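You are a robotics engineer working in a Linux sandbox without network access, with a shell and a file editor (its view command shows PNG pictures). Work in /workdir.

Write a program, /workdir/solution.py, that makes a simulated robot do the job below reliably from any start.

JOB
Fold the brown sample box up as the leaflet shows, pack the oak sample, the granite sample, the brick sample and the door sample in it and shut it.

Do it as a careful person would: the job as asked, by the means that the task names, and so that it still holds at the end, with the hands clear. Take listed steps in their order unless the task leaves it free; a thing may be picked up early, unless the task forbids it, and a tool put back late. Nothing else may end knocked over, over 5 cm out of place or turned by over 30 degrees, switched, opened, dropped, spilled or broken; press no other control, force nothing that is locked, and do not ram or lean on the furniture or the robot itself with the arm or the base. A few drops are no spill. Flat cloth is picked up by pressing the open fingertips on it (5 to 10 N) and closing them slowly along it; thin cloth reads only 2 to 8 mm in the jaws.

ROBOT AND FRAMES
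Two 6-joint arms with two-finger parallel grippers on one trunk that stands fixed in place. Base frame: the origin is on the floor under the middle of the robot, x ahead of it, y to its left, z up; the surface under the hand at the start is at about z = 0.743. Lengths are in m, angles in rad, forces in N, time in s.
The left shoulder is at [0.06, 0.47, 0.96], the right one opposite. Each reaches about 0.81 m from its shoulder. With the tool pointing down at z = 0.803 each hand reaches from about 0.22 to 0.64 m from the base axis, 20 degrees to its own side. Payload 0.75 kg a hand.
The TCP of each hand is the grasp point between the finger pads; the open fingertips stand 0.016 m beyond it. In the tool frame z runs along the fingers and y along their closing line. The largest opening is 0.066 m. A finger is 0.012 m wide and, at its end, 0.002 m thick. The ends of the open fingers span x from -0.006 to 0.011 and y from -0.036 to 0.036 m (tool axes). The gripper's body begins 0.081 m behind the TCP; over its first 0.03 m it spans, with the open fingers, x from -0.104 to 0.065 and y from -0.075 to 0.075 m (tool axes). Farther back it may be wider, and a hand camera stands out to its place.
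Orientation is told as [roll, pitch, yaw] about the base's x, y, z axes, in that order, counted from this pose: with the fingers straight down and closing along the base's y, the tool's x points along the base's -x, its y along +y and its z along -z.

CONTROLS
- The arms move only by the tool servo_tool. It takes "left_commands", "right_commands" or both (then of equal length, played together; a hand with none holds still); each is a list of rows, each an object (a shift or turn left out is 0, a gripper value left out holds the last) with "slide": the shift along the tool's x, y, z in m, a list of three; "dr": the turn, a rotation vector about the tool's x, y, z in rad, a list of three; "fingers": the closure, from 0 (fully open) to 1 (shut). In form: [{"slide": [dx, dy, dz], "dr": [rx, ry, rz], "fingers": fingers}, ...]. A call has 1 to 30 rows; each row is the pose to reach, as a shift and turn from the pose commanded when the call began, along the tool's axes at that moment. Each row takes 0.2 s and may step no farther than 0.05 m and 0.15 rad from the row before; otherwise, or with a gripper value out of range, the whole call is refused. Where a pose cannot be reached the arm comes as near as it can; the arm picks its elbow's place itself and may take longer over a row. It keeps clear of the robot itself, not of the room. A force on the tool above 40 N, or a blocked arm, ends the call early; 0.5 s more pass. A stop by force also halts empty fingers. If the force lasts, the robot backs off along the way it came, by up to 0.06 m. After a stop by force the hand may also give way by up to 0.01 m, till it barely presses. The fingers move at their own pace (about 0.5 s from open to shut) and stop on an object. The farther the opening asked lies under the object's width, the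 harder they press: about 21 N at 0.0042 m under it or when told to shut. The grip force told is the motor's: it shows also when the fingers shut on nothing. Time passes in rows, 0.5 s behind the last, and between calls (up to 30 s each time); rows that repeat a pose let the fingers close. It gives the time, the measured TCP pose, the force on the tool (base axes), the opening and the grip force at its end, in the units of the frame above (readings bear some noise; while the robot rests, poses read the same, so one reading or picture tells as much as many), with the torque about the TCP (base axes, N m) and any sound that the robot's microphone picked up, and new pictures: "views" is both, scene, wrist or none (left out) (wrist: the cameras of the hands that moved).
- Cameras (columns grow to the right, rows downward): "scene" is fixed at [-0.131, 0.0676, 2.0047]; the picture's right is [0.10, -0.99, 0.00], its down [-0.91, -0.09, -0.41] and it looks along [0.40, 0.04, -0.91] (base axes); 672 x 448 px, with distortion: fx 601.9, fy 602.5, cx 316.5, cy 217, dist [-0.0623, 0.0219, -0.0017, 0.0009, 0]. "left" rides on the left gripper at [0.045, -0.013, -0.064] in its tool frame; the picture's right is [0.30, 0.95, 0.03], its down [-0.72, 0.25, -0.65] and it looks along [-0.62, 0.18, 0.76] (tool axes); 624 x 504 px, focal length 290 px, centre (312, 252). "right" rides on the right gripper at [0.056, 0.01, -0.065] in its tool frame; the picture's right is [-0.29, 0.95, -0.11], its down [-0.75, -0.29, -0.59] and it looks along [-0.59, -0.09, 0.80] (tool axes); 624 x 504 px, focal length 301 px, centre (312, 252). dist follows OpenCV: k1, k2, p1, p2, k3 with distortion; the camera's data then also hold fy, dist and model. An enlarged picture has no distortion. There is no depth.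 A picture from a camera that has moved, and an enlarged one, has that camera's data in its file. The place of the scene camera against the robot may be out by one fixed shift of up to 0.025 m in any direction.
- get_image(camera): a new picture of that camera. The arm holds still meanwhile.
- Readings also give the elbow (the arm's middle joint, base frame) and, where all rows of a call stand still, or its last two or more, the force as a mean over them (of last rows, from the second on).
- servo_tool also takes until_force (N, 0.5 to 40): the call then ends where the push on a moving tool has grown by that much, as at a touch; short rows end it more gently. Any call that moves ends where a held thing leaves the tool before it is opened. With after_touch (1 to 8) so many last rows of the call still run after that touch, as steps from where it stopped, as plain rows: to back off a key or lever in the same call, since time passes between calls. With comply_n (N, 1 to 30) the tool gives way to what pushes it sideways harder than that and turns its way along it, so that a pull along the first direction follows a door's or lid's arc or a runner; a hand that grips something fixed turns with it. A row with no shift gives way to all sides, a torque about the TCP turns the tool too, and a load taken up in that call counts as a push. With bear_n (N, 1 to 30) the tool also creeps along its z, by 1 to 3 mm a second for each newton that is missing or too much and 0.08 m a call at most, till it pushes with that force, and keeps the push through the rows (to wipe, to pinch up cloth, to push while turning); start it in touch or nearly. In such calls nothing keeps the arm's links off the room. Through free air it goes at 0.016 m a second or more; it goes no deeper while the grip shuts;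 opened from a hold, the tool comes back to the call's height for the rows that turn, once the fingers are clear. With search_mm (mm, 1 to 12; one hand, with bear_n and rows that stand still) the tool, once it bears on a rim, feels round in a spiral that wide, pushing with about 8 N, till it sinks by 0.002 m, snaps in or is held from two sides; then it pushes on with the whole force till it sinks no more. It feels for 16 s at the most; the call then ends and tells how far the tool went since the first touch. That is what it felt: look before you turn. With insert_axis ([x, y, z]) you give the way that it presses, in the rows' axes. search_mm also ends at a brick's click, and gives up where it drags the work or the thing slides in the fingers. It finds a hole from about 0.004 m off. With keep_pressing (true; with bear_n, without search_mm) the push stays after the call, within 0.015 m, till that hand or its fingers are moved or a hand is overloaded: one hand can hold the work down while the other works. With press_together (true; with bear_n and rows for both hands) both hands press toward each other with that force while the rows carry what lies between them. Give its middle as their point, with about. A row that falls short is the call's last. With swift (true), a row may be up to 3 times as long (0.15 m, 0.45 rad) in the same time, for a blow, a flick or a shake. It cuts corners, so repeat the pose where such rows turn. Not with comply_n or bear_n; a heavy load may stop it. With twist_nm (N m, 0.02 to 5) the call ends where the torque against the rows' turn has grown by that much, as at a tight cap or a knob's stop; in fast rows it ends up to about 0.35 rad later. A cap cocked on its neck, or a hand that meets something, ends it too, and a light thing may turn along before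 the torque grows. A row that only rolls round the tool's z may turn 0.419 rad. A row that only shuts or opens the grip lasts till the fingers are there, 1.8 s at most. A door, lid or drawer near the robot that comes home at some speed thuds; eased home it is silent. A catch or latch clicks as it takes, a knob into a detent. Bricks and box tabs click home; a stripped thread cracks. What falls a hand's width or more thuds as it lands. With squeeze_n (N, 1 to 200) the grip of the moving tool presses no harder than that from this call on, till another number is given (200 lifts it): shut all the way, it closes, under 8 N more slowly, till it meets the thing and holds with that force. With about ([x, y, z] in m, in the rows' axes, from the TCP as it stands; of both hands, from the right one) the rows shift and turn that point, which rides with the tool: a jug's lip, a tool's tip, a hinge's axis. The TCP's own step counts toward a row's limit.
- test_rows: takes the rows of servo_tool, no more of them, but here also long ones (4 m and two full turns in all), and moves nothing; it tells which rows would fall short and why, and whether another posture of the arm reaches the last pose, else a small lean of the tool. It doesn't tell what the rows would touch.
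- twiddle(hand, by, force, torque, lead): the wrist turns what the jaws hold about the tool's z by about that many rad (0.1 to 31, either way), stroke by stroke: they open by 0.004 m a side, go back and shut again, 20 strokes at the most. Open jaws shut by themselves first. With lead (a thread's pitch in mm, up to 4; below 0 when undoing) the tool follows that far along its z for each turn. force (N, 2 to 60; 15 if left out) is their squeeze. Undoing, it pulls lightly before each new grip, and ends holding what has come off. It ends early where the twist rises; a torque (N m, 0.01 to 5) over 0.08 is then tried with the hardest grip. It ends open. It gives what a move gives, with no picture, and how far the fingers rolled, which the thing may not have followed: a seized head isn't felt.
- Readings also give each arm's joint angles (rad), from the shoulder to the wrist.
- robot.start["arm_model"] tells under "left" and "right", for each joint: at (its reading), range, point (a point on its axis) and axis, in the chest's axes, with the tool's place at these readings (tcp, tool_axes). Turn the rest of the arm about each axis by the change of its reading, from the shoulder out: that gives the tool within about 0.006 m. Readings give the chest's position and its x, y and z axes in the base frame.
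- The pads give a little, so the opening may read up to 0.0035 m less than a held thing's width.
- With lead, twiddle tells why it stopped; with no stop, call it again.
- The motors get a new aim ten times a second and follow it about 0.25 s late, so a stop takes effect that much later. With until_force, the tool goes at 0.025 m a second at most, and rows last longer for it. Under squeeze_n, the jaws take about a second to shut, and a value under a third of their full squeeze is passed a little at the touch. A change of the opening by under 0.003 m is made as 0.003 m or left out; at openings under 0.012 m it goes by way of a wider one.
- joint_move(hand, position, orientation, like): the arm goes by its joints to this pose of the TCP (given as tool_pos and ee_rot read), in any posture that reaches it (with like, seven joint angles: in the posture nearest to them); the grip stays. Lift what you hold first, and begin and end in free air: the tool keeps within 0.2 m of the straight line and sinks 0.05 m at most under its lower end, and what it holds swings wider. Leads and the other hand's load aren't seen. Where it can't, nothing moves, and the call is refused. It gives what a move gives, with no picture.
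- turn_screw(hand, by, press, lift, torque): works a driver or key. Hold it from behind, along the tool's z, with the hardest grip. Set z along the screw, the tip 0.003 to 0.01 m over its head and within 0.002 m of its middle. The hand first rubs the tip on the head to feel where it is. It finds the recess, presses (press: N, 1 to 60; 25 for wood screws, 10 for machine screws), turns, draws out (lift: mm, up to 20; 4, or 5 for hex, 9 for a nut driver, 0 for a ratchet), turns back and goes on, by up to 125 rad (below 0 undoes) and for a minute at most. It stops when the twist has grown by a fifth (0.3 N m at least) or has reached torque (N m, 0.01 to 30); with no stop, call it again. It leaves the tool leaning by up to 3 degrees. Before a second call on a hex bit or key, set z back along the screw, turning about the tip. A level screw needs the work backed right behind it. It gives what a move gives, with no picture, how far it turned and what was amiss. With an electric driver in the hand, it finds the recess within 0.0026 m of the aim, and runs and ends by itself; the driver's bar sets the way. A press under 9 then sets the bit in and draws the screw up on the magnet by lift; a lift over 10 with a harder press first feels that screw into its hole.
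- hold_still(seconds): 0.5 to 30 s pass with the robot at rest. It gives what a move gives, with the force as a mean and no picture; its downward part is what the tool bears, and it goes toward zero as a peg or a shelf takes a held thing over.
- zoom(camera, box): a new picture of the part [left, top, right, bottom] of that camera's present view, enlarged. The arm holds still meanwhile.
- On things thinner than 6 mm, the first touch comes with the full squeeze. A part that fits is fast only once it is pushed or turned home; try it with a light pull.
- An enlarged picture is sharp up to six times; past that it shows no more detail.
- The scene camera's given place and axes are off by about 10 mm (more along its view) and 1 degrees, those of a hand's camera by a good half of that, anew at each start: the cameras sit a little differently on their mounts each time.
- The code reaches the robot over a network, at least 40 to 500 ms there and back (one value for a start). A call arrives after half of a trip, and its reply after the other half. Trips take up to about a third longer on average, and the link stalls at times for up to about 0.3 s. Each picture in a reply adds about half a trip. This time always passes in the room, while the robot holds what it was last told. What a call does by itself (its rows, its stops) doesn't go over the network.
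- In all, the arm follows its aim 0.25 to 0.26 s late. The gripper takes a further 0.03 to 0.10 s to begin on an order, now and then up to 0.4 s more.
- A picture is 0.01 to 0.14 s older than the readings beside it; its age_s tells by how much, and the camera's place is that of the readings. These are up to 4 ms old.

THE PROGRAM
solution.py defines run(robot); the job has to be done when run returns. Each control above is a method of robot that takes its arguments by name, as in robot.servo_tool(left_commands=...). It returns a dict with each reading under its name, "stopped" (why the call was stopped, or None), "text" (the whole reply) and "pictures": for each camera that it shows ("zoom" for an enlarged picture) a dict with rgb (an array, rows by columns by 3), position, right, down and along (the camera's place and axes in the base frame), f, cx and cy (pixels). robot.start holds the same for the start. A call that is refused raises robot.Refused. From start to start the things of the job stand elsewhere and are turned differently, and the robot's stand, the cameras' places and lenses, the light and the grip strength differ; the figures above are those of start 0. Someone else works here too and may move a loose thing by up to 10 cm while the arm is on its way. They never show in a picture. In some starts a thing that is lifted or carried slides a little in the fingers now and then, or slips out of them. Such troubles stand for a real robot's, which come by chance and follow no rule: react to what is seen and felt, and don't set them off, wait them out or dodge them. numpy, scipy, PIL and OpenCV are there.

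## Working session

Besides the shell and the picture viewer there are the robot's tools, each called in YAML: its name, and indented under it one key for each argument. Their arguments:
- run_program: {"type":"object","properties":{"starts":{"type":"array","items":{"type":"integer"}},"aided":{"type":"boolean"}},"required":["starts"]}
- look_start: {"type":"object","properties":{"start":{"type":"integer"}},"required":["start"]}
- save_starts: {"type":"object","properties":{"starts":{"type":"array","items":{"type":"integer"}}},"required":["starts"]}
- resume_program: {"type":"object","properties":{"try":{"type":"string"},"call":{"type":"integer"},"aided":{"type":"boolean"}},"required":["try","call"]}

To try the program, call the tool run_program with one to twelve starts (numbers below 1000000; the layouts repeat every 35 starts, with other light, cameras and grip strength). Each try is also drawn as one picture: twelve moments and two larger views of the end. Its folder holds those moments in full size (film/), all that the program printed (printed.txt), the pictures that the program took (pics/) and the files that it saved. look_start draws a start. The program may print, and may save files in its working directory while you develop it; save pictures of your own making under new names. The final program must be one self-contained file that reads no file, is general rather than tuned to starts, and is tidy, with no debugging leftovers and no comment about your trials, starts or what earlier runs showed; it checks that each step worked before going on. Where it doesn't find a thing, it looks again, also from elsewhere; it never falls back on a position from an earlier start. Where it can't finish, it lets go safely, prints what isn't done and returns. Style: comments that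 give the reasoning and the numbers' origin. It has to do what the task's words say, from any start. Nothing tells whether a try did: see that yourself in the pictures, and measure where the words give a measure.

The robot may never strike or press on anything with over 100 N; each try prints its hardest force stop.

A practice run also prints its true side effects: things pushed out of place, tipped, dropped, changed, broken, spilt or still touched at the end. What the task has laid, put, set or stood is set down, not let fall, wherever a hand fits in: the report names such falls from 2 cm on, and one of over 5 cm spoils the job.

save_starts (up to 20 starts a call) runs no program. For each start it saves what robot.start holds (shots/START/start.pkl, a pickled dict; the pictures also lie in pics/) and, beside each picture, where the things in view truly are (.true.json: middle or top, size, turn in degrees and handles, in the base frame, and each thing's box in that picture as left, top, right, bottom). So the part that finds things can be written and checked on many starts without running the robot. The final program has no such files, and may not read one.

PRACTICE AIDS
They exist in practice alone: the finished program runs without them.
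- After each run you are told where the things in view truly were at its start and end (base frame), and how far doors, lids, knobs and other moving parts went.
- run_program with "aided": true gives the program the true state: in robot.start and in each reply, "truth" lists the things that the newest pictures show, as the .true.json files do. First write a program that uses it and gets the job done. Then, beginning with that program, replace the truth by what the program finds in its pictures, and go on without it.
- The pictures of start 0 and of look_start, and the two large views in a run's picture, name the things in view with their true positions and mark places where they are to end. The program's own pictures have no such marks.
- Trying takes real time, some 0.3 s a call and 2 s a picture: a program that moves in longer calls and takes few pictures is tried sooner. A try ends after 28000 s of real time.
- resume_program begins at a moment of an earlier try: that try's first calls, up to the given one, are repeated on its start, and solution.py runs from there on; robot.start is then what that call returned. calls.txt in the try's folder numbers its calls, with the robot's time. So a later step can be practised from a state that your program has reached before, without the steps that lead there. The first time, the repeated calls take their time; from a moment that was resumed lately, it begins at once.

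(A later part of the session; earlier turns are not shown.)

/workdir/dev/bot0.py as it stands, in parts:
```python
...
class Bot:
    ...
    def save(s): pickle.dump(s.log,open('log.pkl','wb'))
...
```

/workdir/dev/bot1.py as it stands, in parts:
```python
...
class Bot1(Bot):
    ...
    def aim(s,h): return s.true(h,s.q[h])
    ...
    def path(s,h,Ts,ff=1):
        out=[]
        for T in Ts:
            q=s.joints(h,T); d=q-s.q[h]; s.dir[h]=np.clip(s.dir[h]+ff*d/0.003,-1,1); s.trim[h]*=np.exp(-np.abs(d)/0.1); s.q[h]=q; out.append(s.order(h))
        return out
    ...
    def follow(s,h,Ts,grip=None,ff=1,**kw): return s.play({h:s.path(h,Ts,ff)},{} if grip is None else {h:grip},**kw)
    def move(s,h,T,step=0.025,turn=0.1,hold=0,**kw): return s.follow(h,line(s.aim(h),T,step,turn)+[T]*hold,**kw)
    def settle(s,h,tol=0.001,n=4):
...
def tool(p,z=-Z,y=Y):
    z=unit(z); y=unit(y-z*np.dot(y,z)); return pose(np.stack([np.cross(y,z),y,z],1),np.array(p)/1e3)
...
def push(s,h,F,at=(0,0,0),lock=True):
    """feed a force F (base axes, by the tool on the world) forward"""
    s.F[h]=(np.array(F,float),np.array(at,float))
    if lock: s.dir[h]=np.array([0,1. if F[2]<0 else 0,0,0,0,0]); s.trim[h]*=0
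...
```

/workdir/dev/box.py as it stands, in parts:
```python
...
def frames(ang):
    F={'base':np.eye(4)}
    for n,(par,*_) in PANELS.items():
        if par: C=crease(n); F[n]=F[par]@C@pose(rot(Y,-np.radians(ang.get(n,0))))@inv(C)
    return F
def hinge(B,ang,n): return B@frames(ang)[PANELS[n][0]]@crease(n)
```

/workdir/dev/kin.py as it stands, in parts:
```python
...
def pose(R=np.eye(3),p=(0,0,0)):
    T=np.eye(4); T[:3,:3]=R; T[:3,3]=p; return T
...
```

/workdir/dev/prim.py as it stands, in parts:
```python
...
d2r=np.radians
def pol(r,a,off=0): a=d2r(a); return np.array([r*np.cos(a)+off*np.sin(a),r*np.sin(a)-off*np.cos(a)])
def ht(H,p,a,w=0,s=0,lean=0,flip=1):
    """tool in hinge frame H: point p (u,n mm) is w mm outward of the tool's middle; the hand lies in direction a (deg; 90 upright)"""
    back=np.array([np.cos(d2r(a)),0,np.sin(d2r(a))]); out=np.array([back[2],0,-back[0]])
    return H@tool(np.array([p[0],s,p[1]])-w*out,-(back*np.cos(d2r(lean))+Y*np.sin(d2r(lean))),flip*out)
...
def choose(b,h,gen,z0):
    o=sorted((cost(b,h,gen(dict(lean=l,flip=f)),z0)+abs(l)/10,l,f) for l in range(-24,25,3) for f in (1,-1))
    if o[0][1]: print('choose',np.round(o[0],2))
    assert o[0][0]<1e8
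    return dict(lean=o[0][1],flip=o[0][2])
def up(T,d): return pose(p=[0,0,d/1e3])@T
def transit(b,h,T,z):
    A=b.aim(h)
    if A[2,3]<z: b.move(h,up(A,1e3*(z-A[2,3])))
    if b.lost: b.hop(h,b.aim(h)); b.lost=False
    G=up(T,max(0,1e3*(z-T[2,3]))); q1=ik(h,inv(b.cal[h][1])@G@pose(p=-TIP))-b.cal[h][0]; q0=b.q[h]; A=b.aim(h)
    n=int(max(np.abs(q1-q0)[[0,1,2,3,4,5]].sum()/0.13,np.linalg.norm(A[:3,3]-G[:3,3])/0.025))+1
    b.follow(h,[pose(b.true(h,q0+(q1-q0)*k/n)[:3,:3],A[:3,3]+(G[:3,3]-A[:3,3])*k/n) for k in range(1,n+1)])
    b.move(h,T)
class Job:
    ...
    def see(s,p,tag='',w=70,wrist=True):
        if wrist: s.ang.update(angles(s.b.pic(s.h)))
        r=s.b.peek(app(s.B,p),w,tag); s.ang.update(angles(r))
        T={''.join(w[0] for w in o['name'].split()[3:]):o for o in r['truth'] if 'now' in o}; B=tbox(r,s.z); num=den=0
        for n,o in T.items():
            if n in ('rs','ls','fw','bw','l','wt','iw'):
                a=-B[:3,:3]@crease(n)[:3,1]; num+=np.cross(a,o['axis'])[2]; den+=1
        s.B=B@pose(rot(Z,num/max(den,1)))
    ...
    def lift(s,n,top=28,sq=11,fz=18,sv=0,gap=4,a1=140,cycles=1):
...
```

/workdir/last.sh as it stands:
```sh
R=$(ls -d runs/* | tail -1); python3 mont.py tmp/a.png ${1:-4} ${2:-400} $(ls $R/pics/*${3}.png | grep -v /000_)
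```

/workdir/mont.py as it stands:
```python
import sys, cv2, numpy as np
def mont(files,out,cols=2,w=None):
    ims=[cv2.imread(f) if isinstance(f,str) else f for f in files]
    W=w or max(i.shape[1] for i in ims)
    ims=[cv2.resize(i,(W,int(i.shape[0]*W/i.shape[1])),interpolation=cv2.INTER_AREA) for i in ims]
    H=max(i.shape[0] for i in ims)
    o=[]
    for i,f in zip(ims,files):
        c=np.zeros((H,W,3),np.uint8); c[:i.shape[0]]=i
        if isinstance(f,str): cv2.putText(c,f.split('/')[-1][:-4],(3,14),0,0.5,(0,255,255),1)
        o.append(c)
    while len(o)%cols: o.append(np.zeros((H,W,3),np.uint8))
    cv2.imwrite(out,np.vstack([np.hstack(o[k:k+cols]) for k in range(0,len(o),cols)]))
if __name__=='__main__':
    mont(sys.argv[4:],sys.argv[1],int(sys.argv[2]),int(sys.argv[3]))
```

View /workdir/tmp/a.png

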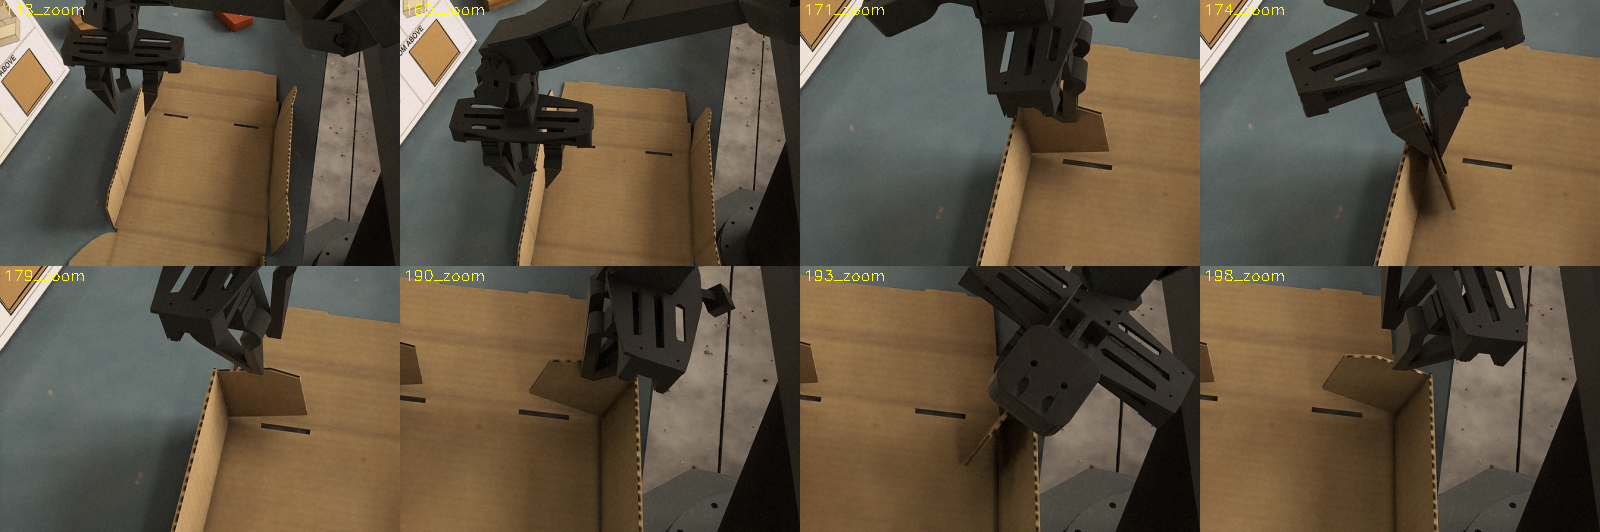

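```bash
cd /workdir && tail -1 runs/023_start11/calls.txt; cat >> dev/prim.py <<'E'
    def wall(s,a1=142,a2=160):
        b,h=s.b,s.h; H,k,r,P,sv=s.held; B=s.B.copy(); P=[0,-.09,.03]
        T=lambda fw,ab:ht(hinge(B,dict(fw=fw,wt=(ab-fw)/2),'iw'),pol(r,(ab-fw)/2),(ab-fw)/2,0,sv,**k)
        b.push(h,[0,0,-4],lock=False); b.follow(h,[T(0,a) for a in np.linspace(90,a1,14)]+[T(0,a1)]*15); s.see(P,'curled',wrist=False)
        b.follow(h,[T(92*x,a1+(a2-a1)*x) for x in np.linspace(0,1,24)]+[T(92,a2)]*20); s.see(P,'raised',wrist=False)
        b.push(h,[0,0,0],lock=False); b.follow(h,[T(92-37*x,a2-25*x) for x in np.linspace(0,1,10)]); b.follow(h,[b.aim(h)]*2,grip=.4); b.move(h,b.aim(h)@pose(p=[0,0,-.03])); s.see(P,'rest')
    def roll(s,rho=40):
        b,h=s.b,s.h; B=s.B.copy(); P=[0,-.09,.03]; f0=s.ang['fw']; a0=f0+s.ang['wt']+s.ang['iw']
        def T(fw,ab,t,slack,k):
            F=frames(dict(fw=fw,wt=(ab-fw)/2,iw=(ab-fw)/2)); p=app(F['iw'],[0,-.1435-rho/1e3,0])*1e3; c=app(F['fw'],[0,-.1365,0])*1e3
            z=np.array([0,np.sin(d2r(t)),-np.cos(d2r(t))]); out=np.array([0,z[2],-z[1]]); w=min(66,(c-p)@out+slack)
            return B@tool(p+out*w/2,z,k['flip']*out),1-w/66
        K=[(f0,a0-15,35,25),(f0+15,165,35,4),(90,175,30,0),(90,225,12,0),(90,268,0,0)]
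        S=[[a+(np.array(c)-a)*x for x in np.linspace(0,1,13)[1:]] for a,c in zip(np.array(K),K[1:])]
        k=choose(b,h,lambda k:[T(*x,k)[0] for x in K],s.z); T0,g=T(*K[0],k); b.follow(h,[b.aim(h)],grip=g); transit(b,h,T0,s.z+.12); b.settle(h,.002)
        for seg in S:
            Ts,gs=zip(*[T(*x,k) for x in seg]); r=b.follow(h,list(Ts),grip=list(gs)); print([l for l in r['text'].split('\n') if 'sound' in l or 'click' in l]); s.see(P,'roll')
        r=b.follow(h,[b.aim(h)]*4,grip=1); print([l for l in r['text'].split('\n') if 'sound' in l or 'click' in l]); s.see(P,'pinched')
        b.follow(h,[b.aim(h)]*3,grip=.6); s.see(P,'open'); b.move(h,up(b.aim(h),70)); s.see(P,'rest')
E
cat > solution.py <<'E'
import sys; sys.path.insert(0,'/workdir/dev')
from prim import *
def run(robot):
    j=Job(robot); b,h=j.b,j.h
    try:
        j.lift('iw'); j.wall(); j.roll()
    finally: j.b.save()
E
```

```text
164 279.9 s zoom
```

resume_program:
  try: "023_start11"
  call: 163
  aided: true

```text
start 11: the program ran to its end; ended at 395 s after 66 calls; force stops 0; side effects: none; picture: runs/024_start11/film.png
truly, at the start (base frame, m): brown sample box middle [0.407, 0.134, 0.733], turned 0.0 degrees; oak sample middle [0.626, -0.083, 0.742], turned 39.0 degrees; brown sample box inside top [0.407, 0.135, 0.734], turned 0.0 degrees; granite sample middle [0.425, -0.229, 0.742], turned -29.0 degrees; brick sample middle [0.386, -0.139, 0.741], turned -52.0 degrees; door sample middle [0.524, -0.229, 0.74], turned -112.0 degrees; brown sample box back wall middle [0.406, 0.243, 0.733], turned to -0.0 degrees (shut 90.0, open 0.0); brown sample box left side middle [0.282, 0.133, 0.733], turned to 0.0 degrees (shut 90.0, open 0.0); brown sample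 box left back ear middle [0.282, 0.241, 0.733], turned to 0.0 degrees (shut 90.0, open 0.0); brown sample box front wall middle [0.407, 0.024, 0.733], turned to -0.0 degrees (shut 90.0, open 0.0); brown sample box right side middle [0.531, 0.134, 0.733], turned to 0.0 degrees (shut 90.0, open 0.0); brown sample box right back ear middle [0.53, 0.241, 0.733], turned to 0.0 degrees (shut 90.0, open 0.0); brown sample box wall top middle [0.407, -0.007, 0.733], turned to -0.0 degrees (shut 90.0, open 0.0); brown sample box left front ear middle [0.283, 0.026, 0.733], turned to -0.0 degrees (shut 90.0, open 0.0); brown sample box lid middle [0.406, 0.347, 0.733], turned to 0.0 degrees (shut 90.0, open 0.0); brown sample box right front ear middle [0.531, 0.026, 0.733], turned to -0.0 degrees (shut 90.0, open 0.0)
truly, at the end (base frame, m): brown sample box middle [0.392, 0.409, 0.733], turned 0.0 degrees; oak sample middle [0.626, -0.083, 0.742], turned 39.0 degrees; brown sample box inside top [0.392, 0.41, 0.734], turned 0.0 degrees; granite sample middle [0.425, -0.229, 0.742], turned -29.0 degrees; brick sample middle [0.386, -0.139, 0.741], turned -52.0 degrees; door sample middle [0.524, -0.229, 0.74], turned -112.0 degrees; brown sample box inner wall middle [0.393, 0.261, 0.76], turned to 78.5 degrees (shut 90.0, open 0.0); brown sample box wall top middle [0.393, 0.269, 0.733], turned to 1.2 degrees (shut 90.0, open 0.0); brown sample box front wall middle [0.392, 0.299, 0.733], turned to 0.3 degrees (shut 90.0, open 0.0); brown sample box right front ear middle [0.465, 0.329, 0.765], turned to 85.7 degrees (shut 90.0, open 0.0); brown sample box left front ear middle [0.316, 0.328, 0.768], turned to 86.3 degrees (shut 90.0, open 0.0); brown sample box right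 side middle [0.493, 0.41, 0.76], turned to 79.8 degrees (shut 90.0, open 0.0); brown sample box left side middle [0.287, 0.408, 0.759], turned to 72.8 degrees (shut 90.0, open 0.0); brown sample box back wall middle [0.391, 0.518, 0.733], turned to -0.0 degrees (shut 90.0, open 0.0); brown sample box right back ear middle [0.493, 0.517, 0.76], turned to -1.2 degrees (shut 90.0, open 0.0); brown sample box left back ear middle [0.282, 0.515, 0.758], turned to -8.2 degrees (shut 90.0, open 0.0)
truly, parts that move: brown sample box back wall turns from 90 (shut) to 0 (open) degrees: -0 at the start, -0.1 to 3.7 on the way, -0 at the end; brown sample box left side turns from 90 (shut) to 0 (open) degrees: 0 at the start, 0 to 73.4 on the way, 72.8 at the end; brown sample box left back ear turns from 90 (shut) to 0 (open) degrees: 0 at the start, -8.2 to 0 on the way, -8.2 at the end; brown sample box front wall turns from 90 (shut) to 0 (open) degrees: -0 at the start, -0.4 to 7.7 on the way, 0.3 at the end; brown sample box right side turns from 90 (shut) to 0 (open) degrees: 0 at the start, 0 to 84.6 on the way, 79.8 at the end; brown sample box right back ear turns from 90 (shut) to 0 (open) degrees: 0 at the start, -1.2 to 0 on the way, -1.2 at the end; brown sample box wall top turns from 90 (shut) to 0 (open) degrees: -0 at the start, -1 to 12.1 on the way, 1.2 at the end; brown sample box left front ear turns from 90 (shut) to 0 (open) degrees: -0 at the start, -8.1 to 153.1 on the way, 86.3 at the end
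2 279.7 start [0.396, 0.312, 0.733] 0.0 0 {'lfe': 87.3, 'ls': 72.8, 'rfe': 86.4, 'lbe': -8.2, 'rs': 79.8} ([0.8, -0.2, -3.4], 0.0328, 0.1)
28 | in -8.4,1.0 out 55.2,-0.2 op 63.8 | in 7.8,-0.2 out 54.7,-0.1 op 47.0 | in -0.9,-0.3 out 55.0,-0.2 op 56.0 | in -0.7,0.3 out 54.8,8.6 op 55.7 | in 1.4,-0.2 out 52.4,0.8 op 51.0 | in 1.2,0.8 out 49.3,18.2 op 50.2
26 329.1 rest [0.395, 0.313, 0.733] 0.0 0 {'iw': 22.2, 'rfe': 86.3, 'lfe': 87.0, 'rs': 79.8, 'ls': 72.8, 'lbe': -8.2} ([3.0, -2.4, -2.9], 0.0574, 0.1)
in 2.1,38.7 out 3.8,41.7 op 1.7
29 336.8 pulled [0.394, 0.311, 0.733] 0.0 0 {'iw': 77.0, 'wt': 12.1, 'rfe': 86.1, 'lfe': 86.7, 'rs': 79.8, 'ls': 72.8, 'lbe': -8.2} ([4.6, -4.8, -0.1], 0.0017, 32.9)
31 343.4 curled [0.392, 0.318, 0.733] 0.0 0 {'iw': 131.6, 'wt': 9.3, 'rfe': 86.1, 'lfe': 86.7, 'rs': 79.8, 'ls': 72.8, 'lbe': -8.2} ([0.3, -0.5, 3.2], 0.0017, 33.1)
34 353.7 raised [0.393, 0.379, 0.753] 0.0 10 {'iw': 132.8, 'fw': 7.7, 'wt': 8.0, 'rfe': 86.1, 'lfe': 86.7, 'rs': 79.8, 'ls': 72.8, 'bw': 3.7, 'lbe': -8.2} ([-3.3, -1.1, 2.3], 0.0017, 32.5)
39 358.8 rest [0.393, 0.342, 0.733] 0.0 0 {'iw': 78.5, 'rfe': 85.9, 'lfe': 86.6, 'rs': 79.8, 'ls': 72.8, 'lbe': -8.2} ([3.2, -0.3, -3.4], 0.0397, 0.0)
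[]
48 377.8 roll [0.393, 0.396, 0.733] 0.0 0 {'iw': 80.7, 'rfe': 85.9, 'lfe': 86.5, 'rs': 79.8, 'ls': 72.8, 'lbe': -8.2} ([4.1, -5.1, -4.0], 0.0476, 0.1)
[]
51 381.3 roll [0.392, 0.418, 0.733] 0.0 0 {'iw': 78.6, 'rfe': 85.9, 'lfe': 86.5, 'rs': 79.8, 'ls': 72.8, 'lbe': -8.2} ([3.2, -4.1, -1.9], 0.0447, 0.3)
[]
54 384.7 roll [0.392, 0.42, 0.733] 0.0 0 {'iw': 78.5, 'rfe': 85.9, 'lfe': 86.5, 'rs': 79.8, 'ls': 72.8, 'lbe': -8.2} ([3.8, -2.7, -2.6], 0.0325, 0.1)
[]
57 388.6 roll [0.392, 0.417, 0.733] 0.0 0 {'iw': 73.8, 'rfe': 85.9, 'lfe': 86.5, 'rs': 79.8, 'ls': 72.8, 'lbe': -8.2} ([4.4, -2.1, -3.0], 0.0113, 0.1)
[]
60 390.6 pinched [0.392, 0.409, 0.733] 0.0 0 {'iw': 87.3, 'wt': 2.6, 'rfe': 85.7, 'lfe': 86.3, 'rs': 79.8, 'ls': 72.8, 'lbe': -8.2} ([3.3, -1.2, 0.1], 0.0017, 33.2)
63 392.5 open [0.392, 0.409, 0.733] 0.0 0 {'iw': 78.5, 'rfe': 85.7, 'lfe': 86.3, 'rs': 79.8, 'ls': 72.8, 'lbe': -8.2} ([1.3, -1.0, -1.4], 0.0267, 0.0)
66 394.1 rest [0.392, 0.409, 0.733] 0.0 0 {'iw': 78.5, 'rfe': 85.7, 'lfe': 86.3, 'rs': 79.8, 'ls': 72.8, 'lbe': -8.2} ([0.1, 0.5, -3.3], 0.0267, 0.1)
```

```bash
cd /workdir && head -6 runs/024*/printed.txt | cut -c1-250; sh last.sh 4 400 zoom
```

```text
2 279.7 start [0.396, 0.312, 0.733] 0.0 0 {'lfe': 87.3, 'ls': 72.8, 'rfe': 86.4, 'lbe': -8.2, 'rs': 79.8} ([0.8, -0.2, -3.4], 0.0328, 0.1)
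28 | in -8.4,1.0 out 55.2,-0.2 op 63.8 | in 7.8,-0.2 out 54.7,-0.1 op 47.0 | in -0.9,-0.3 out 55.0,-0.2 op 56.0 | in -0.7,0.3 out 54.8,8.6 op 55.7 | in 1.4,-0.2 out 52.4,0.8 op 51.0 | in 1.2,0.8 out 49.3,18.2 op 50.2
26 329.1 rest [0.395, 0.313, 0.733] 0.0 0 {'iw': 22.2, 'rfe': 86.3, 'lfe': 87.0, 'rs': 79.8, 'ls': 72.8, 'lbe': -8.2} ([3.0, -2.4, -2.9], 0.0574, 0.1)
in 2.1,38.7 out 3.8,41.7 op 1.7
29 336.8 pulled [0.394, 0.311, 0.733] 0.0 0 {'iw': 77.0, 'wt': 12.1, 'rfe': 86.1, 'lfe': 86.7, 'rs': 79.8, 'ls': 72.8, 'lbe': -8.2} ([4.6, -4.8, -0.1], 0.0017, 32.9)
31 343.4 curled [0.392, 0.318, 0.733] 0.0 0 {'iw': 131.6, 'wt': 9.3, 'rfe': 86.1, 'lfe': 86.7, 'rs': 79.8, 'ls': 72.8, 'lbe': -8.2} ([0.3, -0.5, 3.2], 0.0017, 33.1)
```

View /workdir/tmp/a.png

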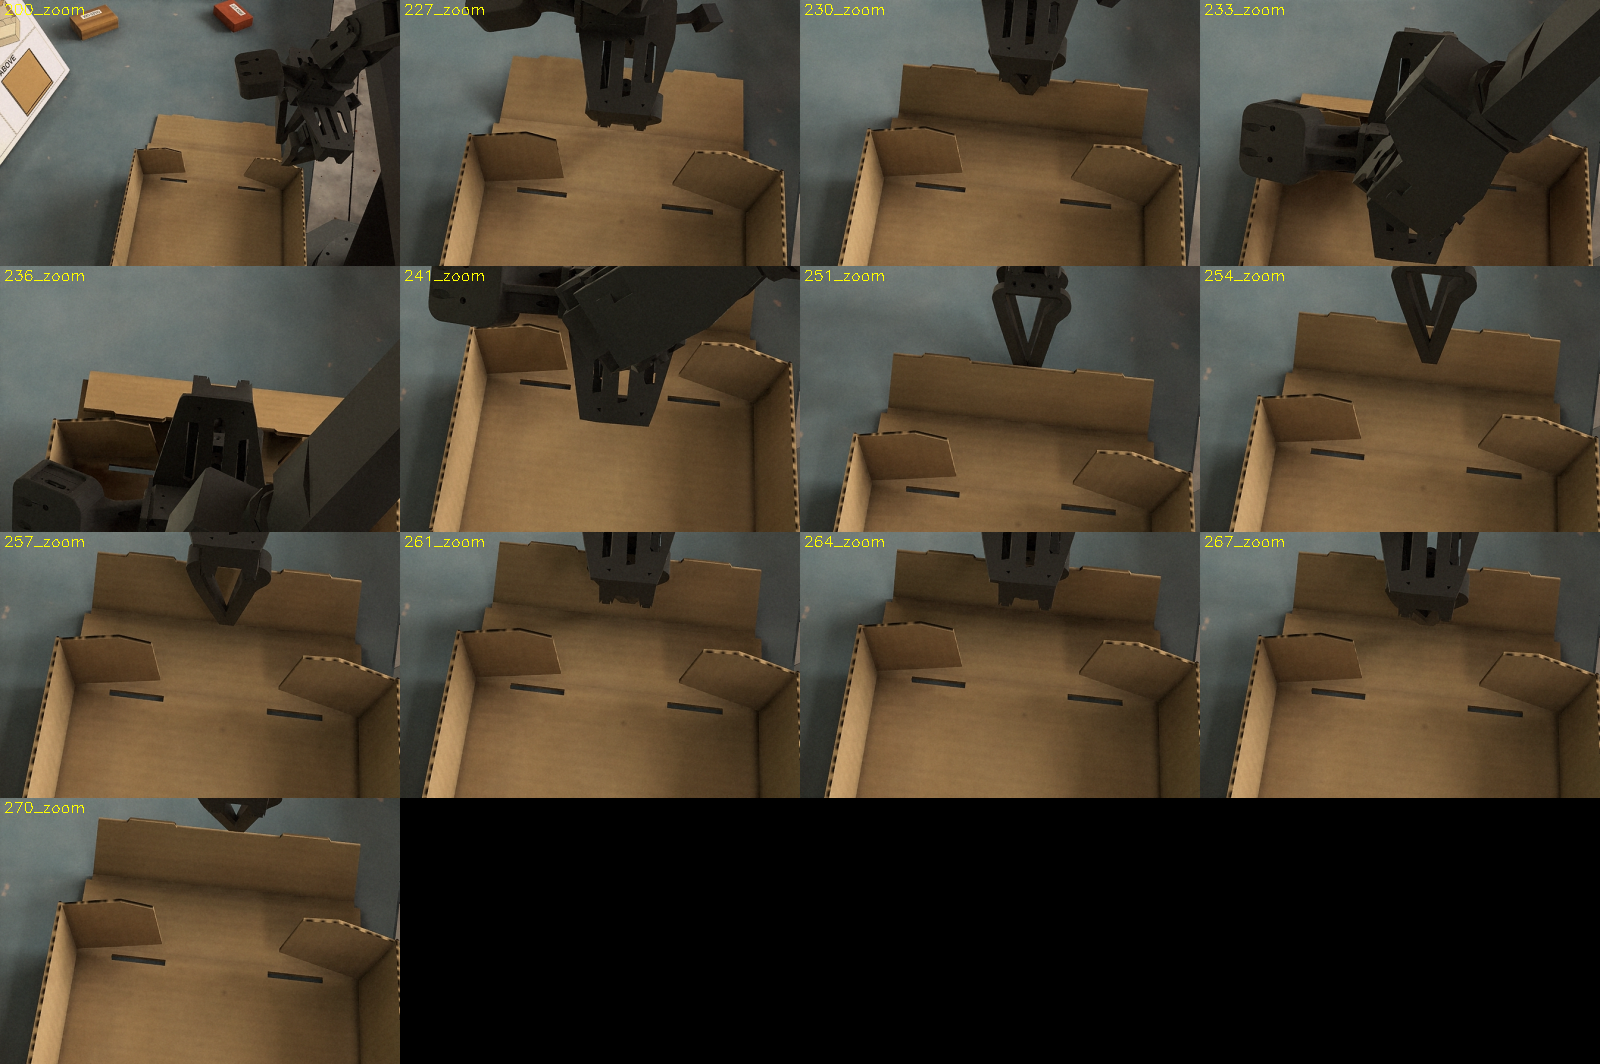

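```bash
cd /workdir && ls && ls dev tmp runs && wc -l dev/*.py && cat solution.py
```

```text
dev
last.sh
mont.py
pics
runs
shots
solution.py
start0
tmp
dev:
__pycache__
bot0.py
bot1.py
box.py
kin.py
prim.py
vis0.py

runs:
002_start1
003_start10
004_start11
005_start11
006_start11
007_start11
008_start11
009_start11
010_start11
011_start11
012_start11
013_start11
014_start11
015_start11
016_start11
017_start11
018_start11
019_start11
020_start11
021_start11
022_start11
023_start11
024_start11

tmp:
a.png
b.png
cal.py
err.py
j.py
m0.png
m12.png
m6.png
rect.py
rect0.png
rect1.png
top.py
   51 dev/bot0.py
   80 dev/bot1.py
   27 dev/box.py
   41 dev/kin.py
  123 dev/prim.py
   57 dev/vis0.py
  379 total
import sys; sys.path.insert(0,'/workdir/dev')
from prim import *
def run(robot):
    j=Job(robot); b,h=j.b,j.h
    try:
        j.lift('iw'); j.wall(); j.roll()
    finally: j.b.save()
```

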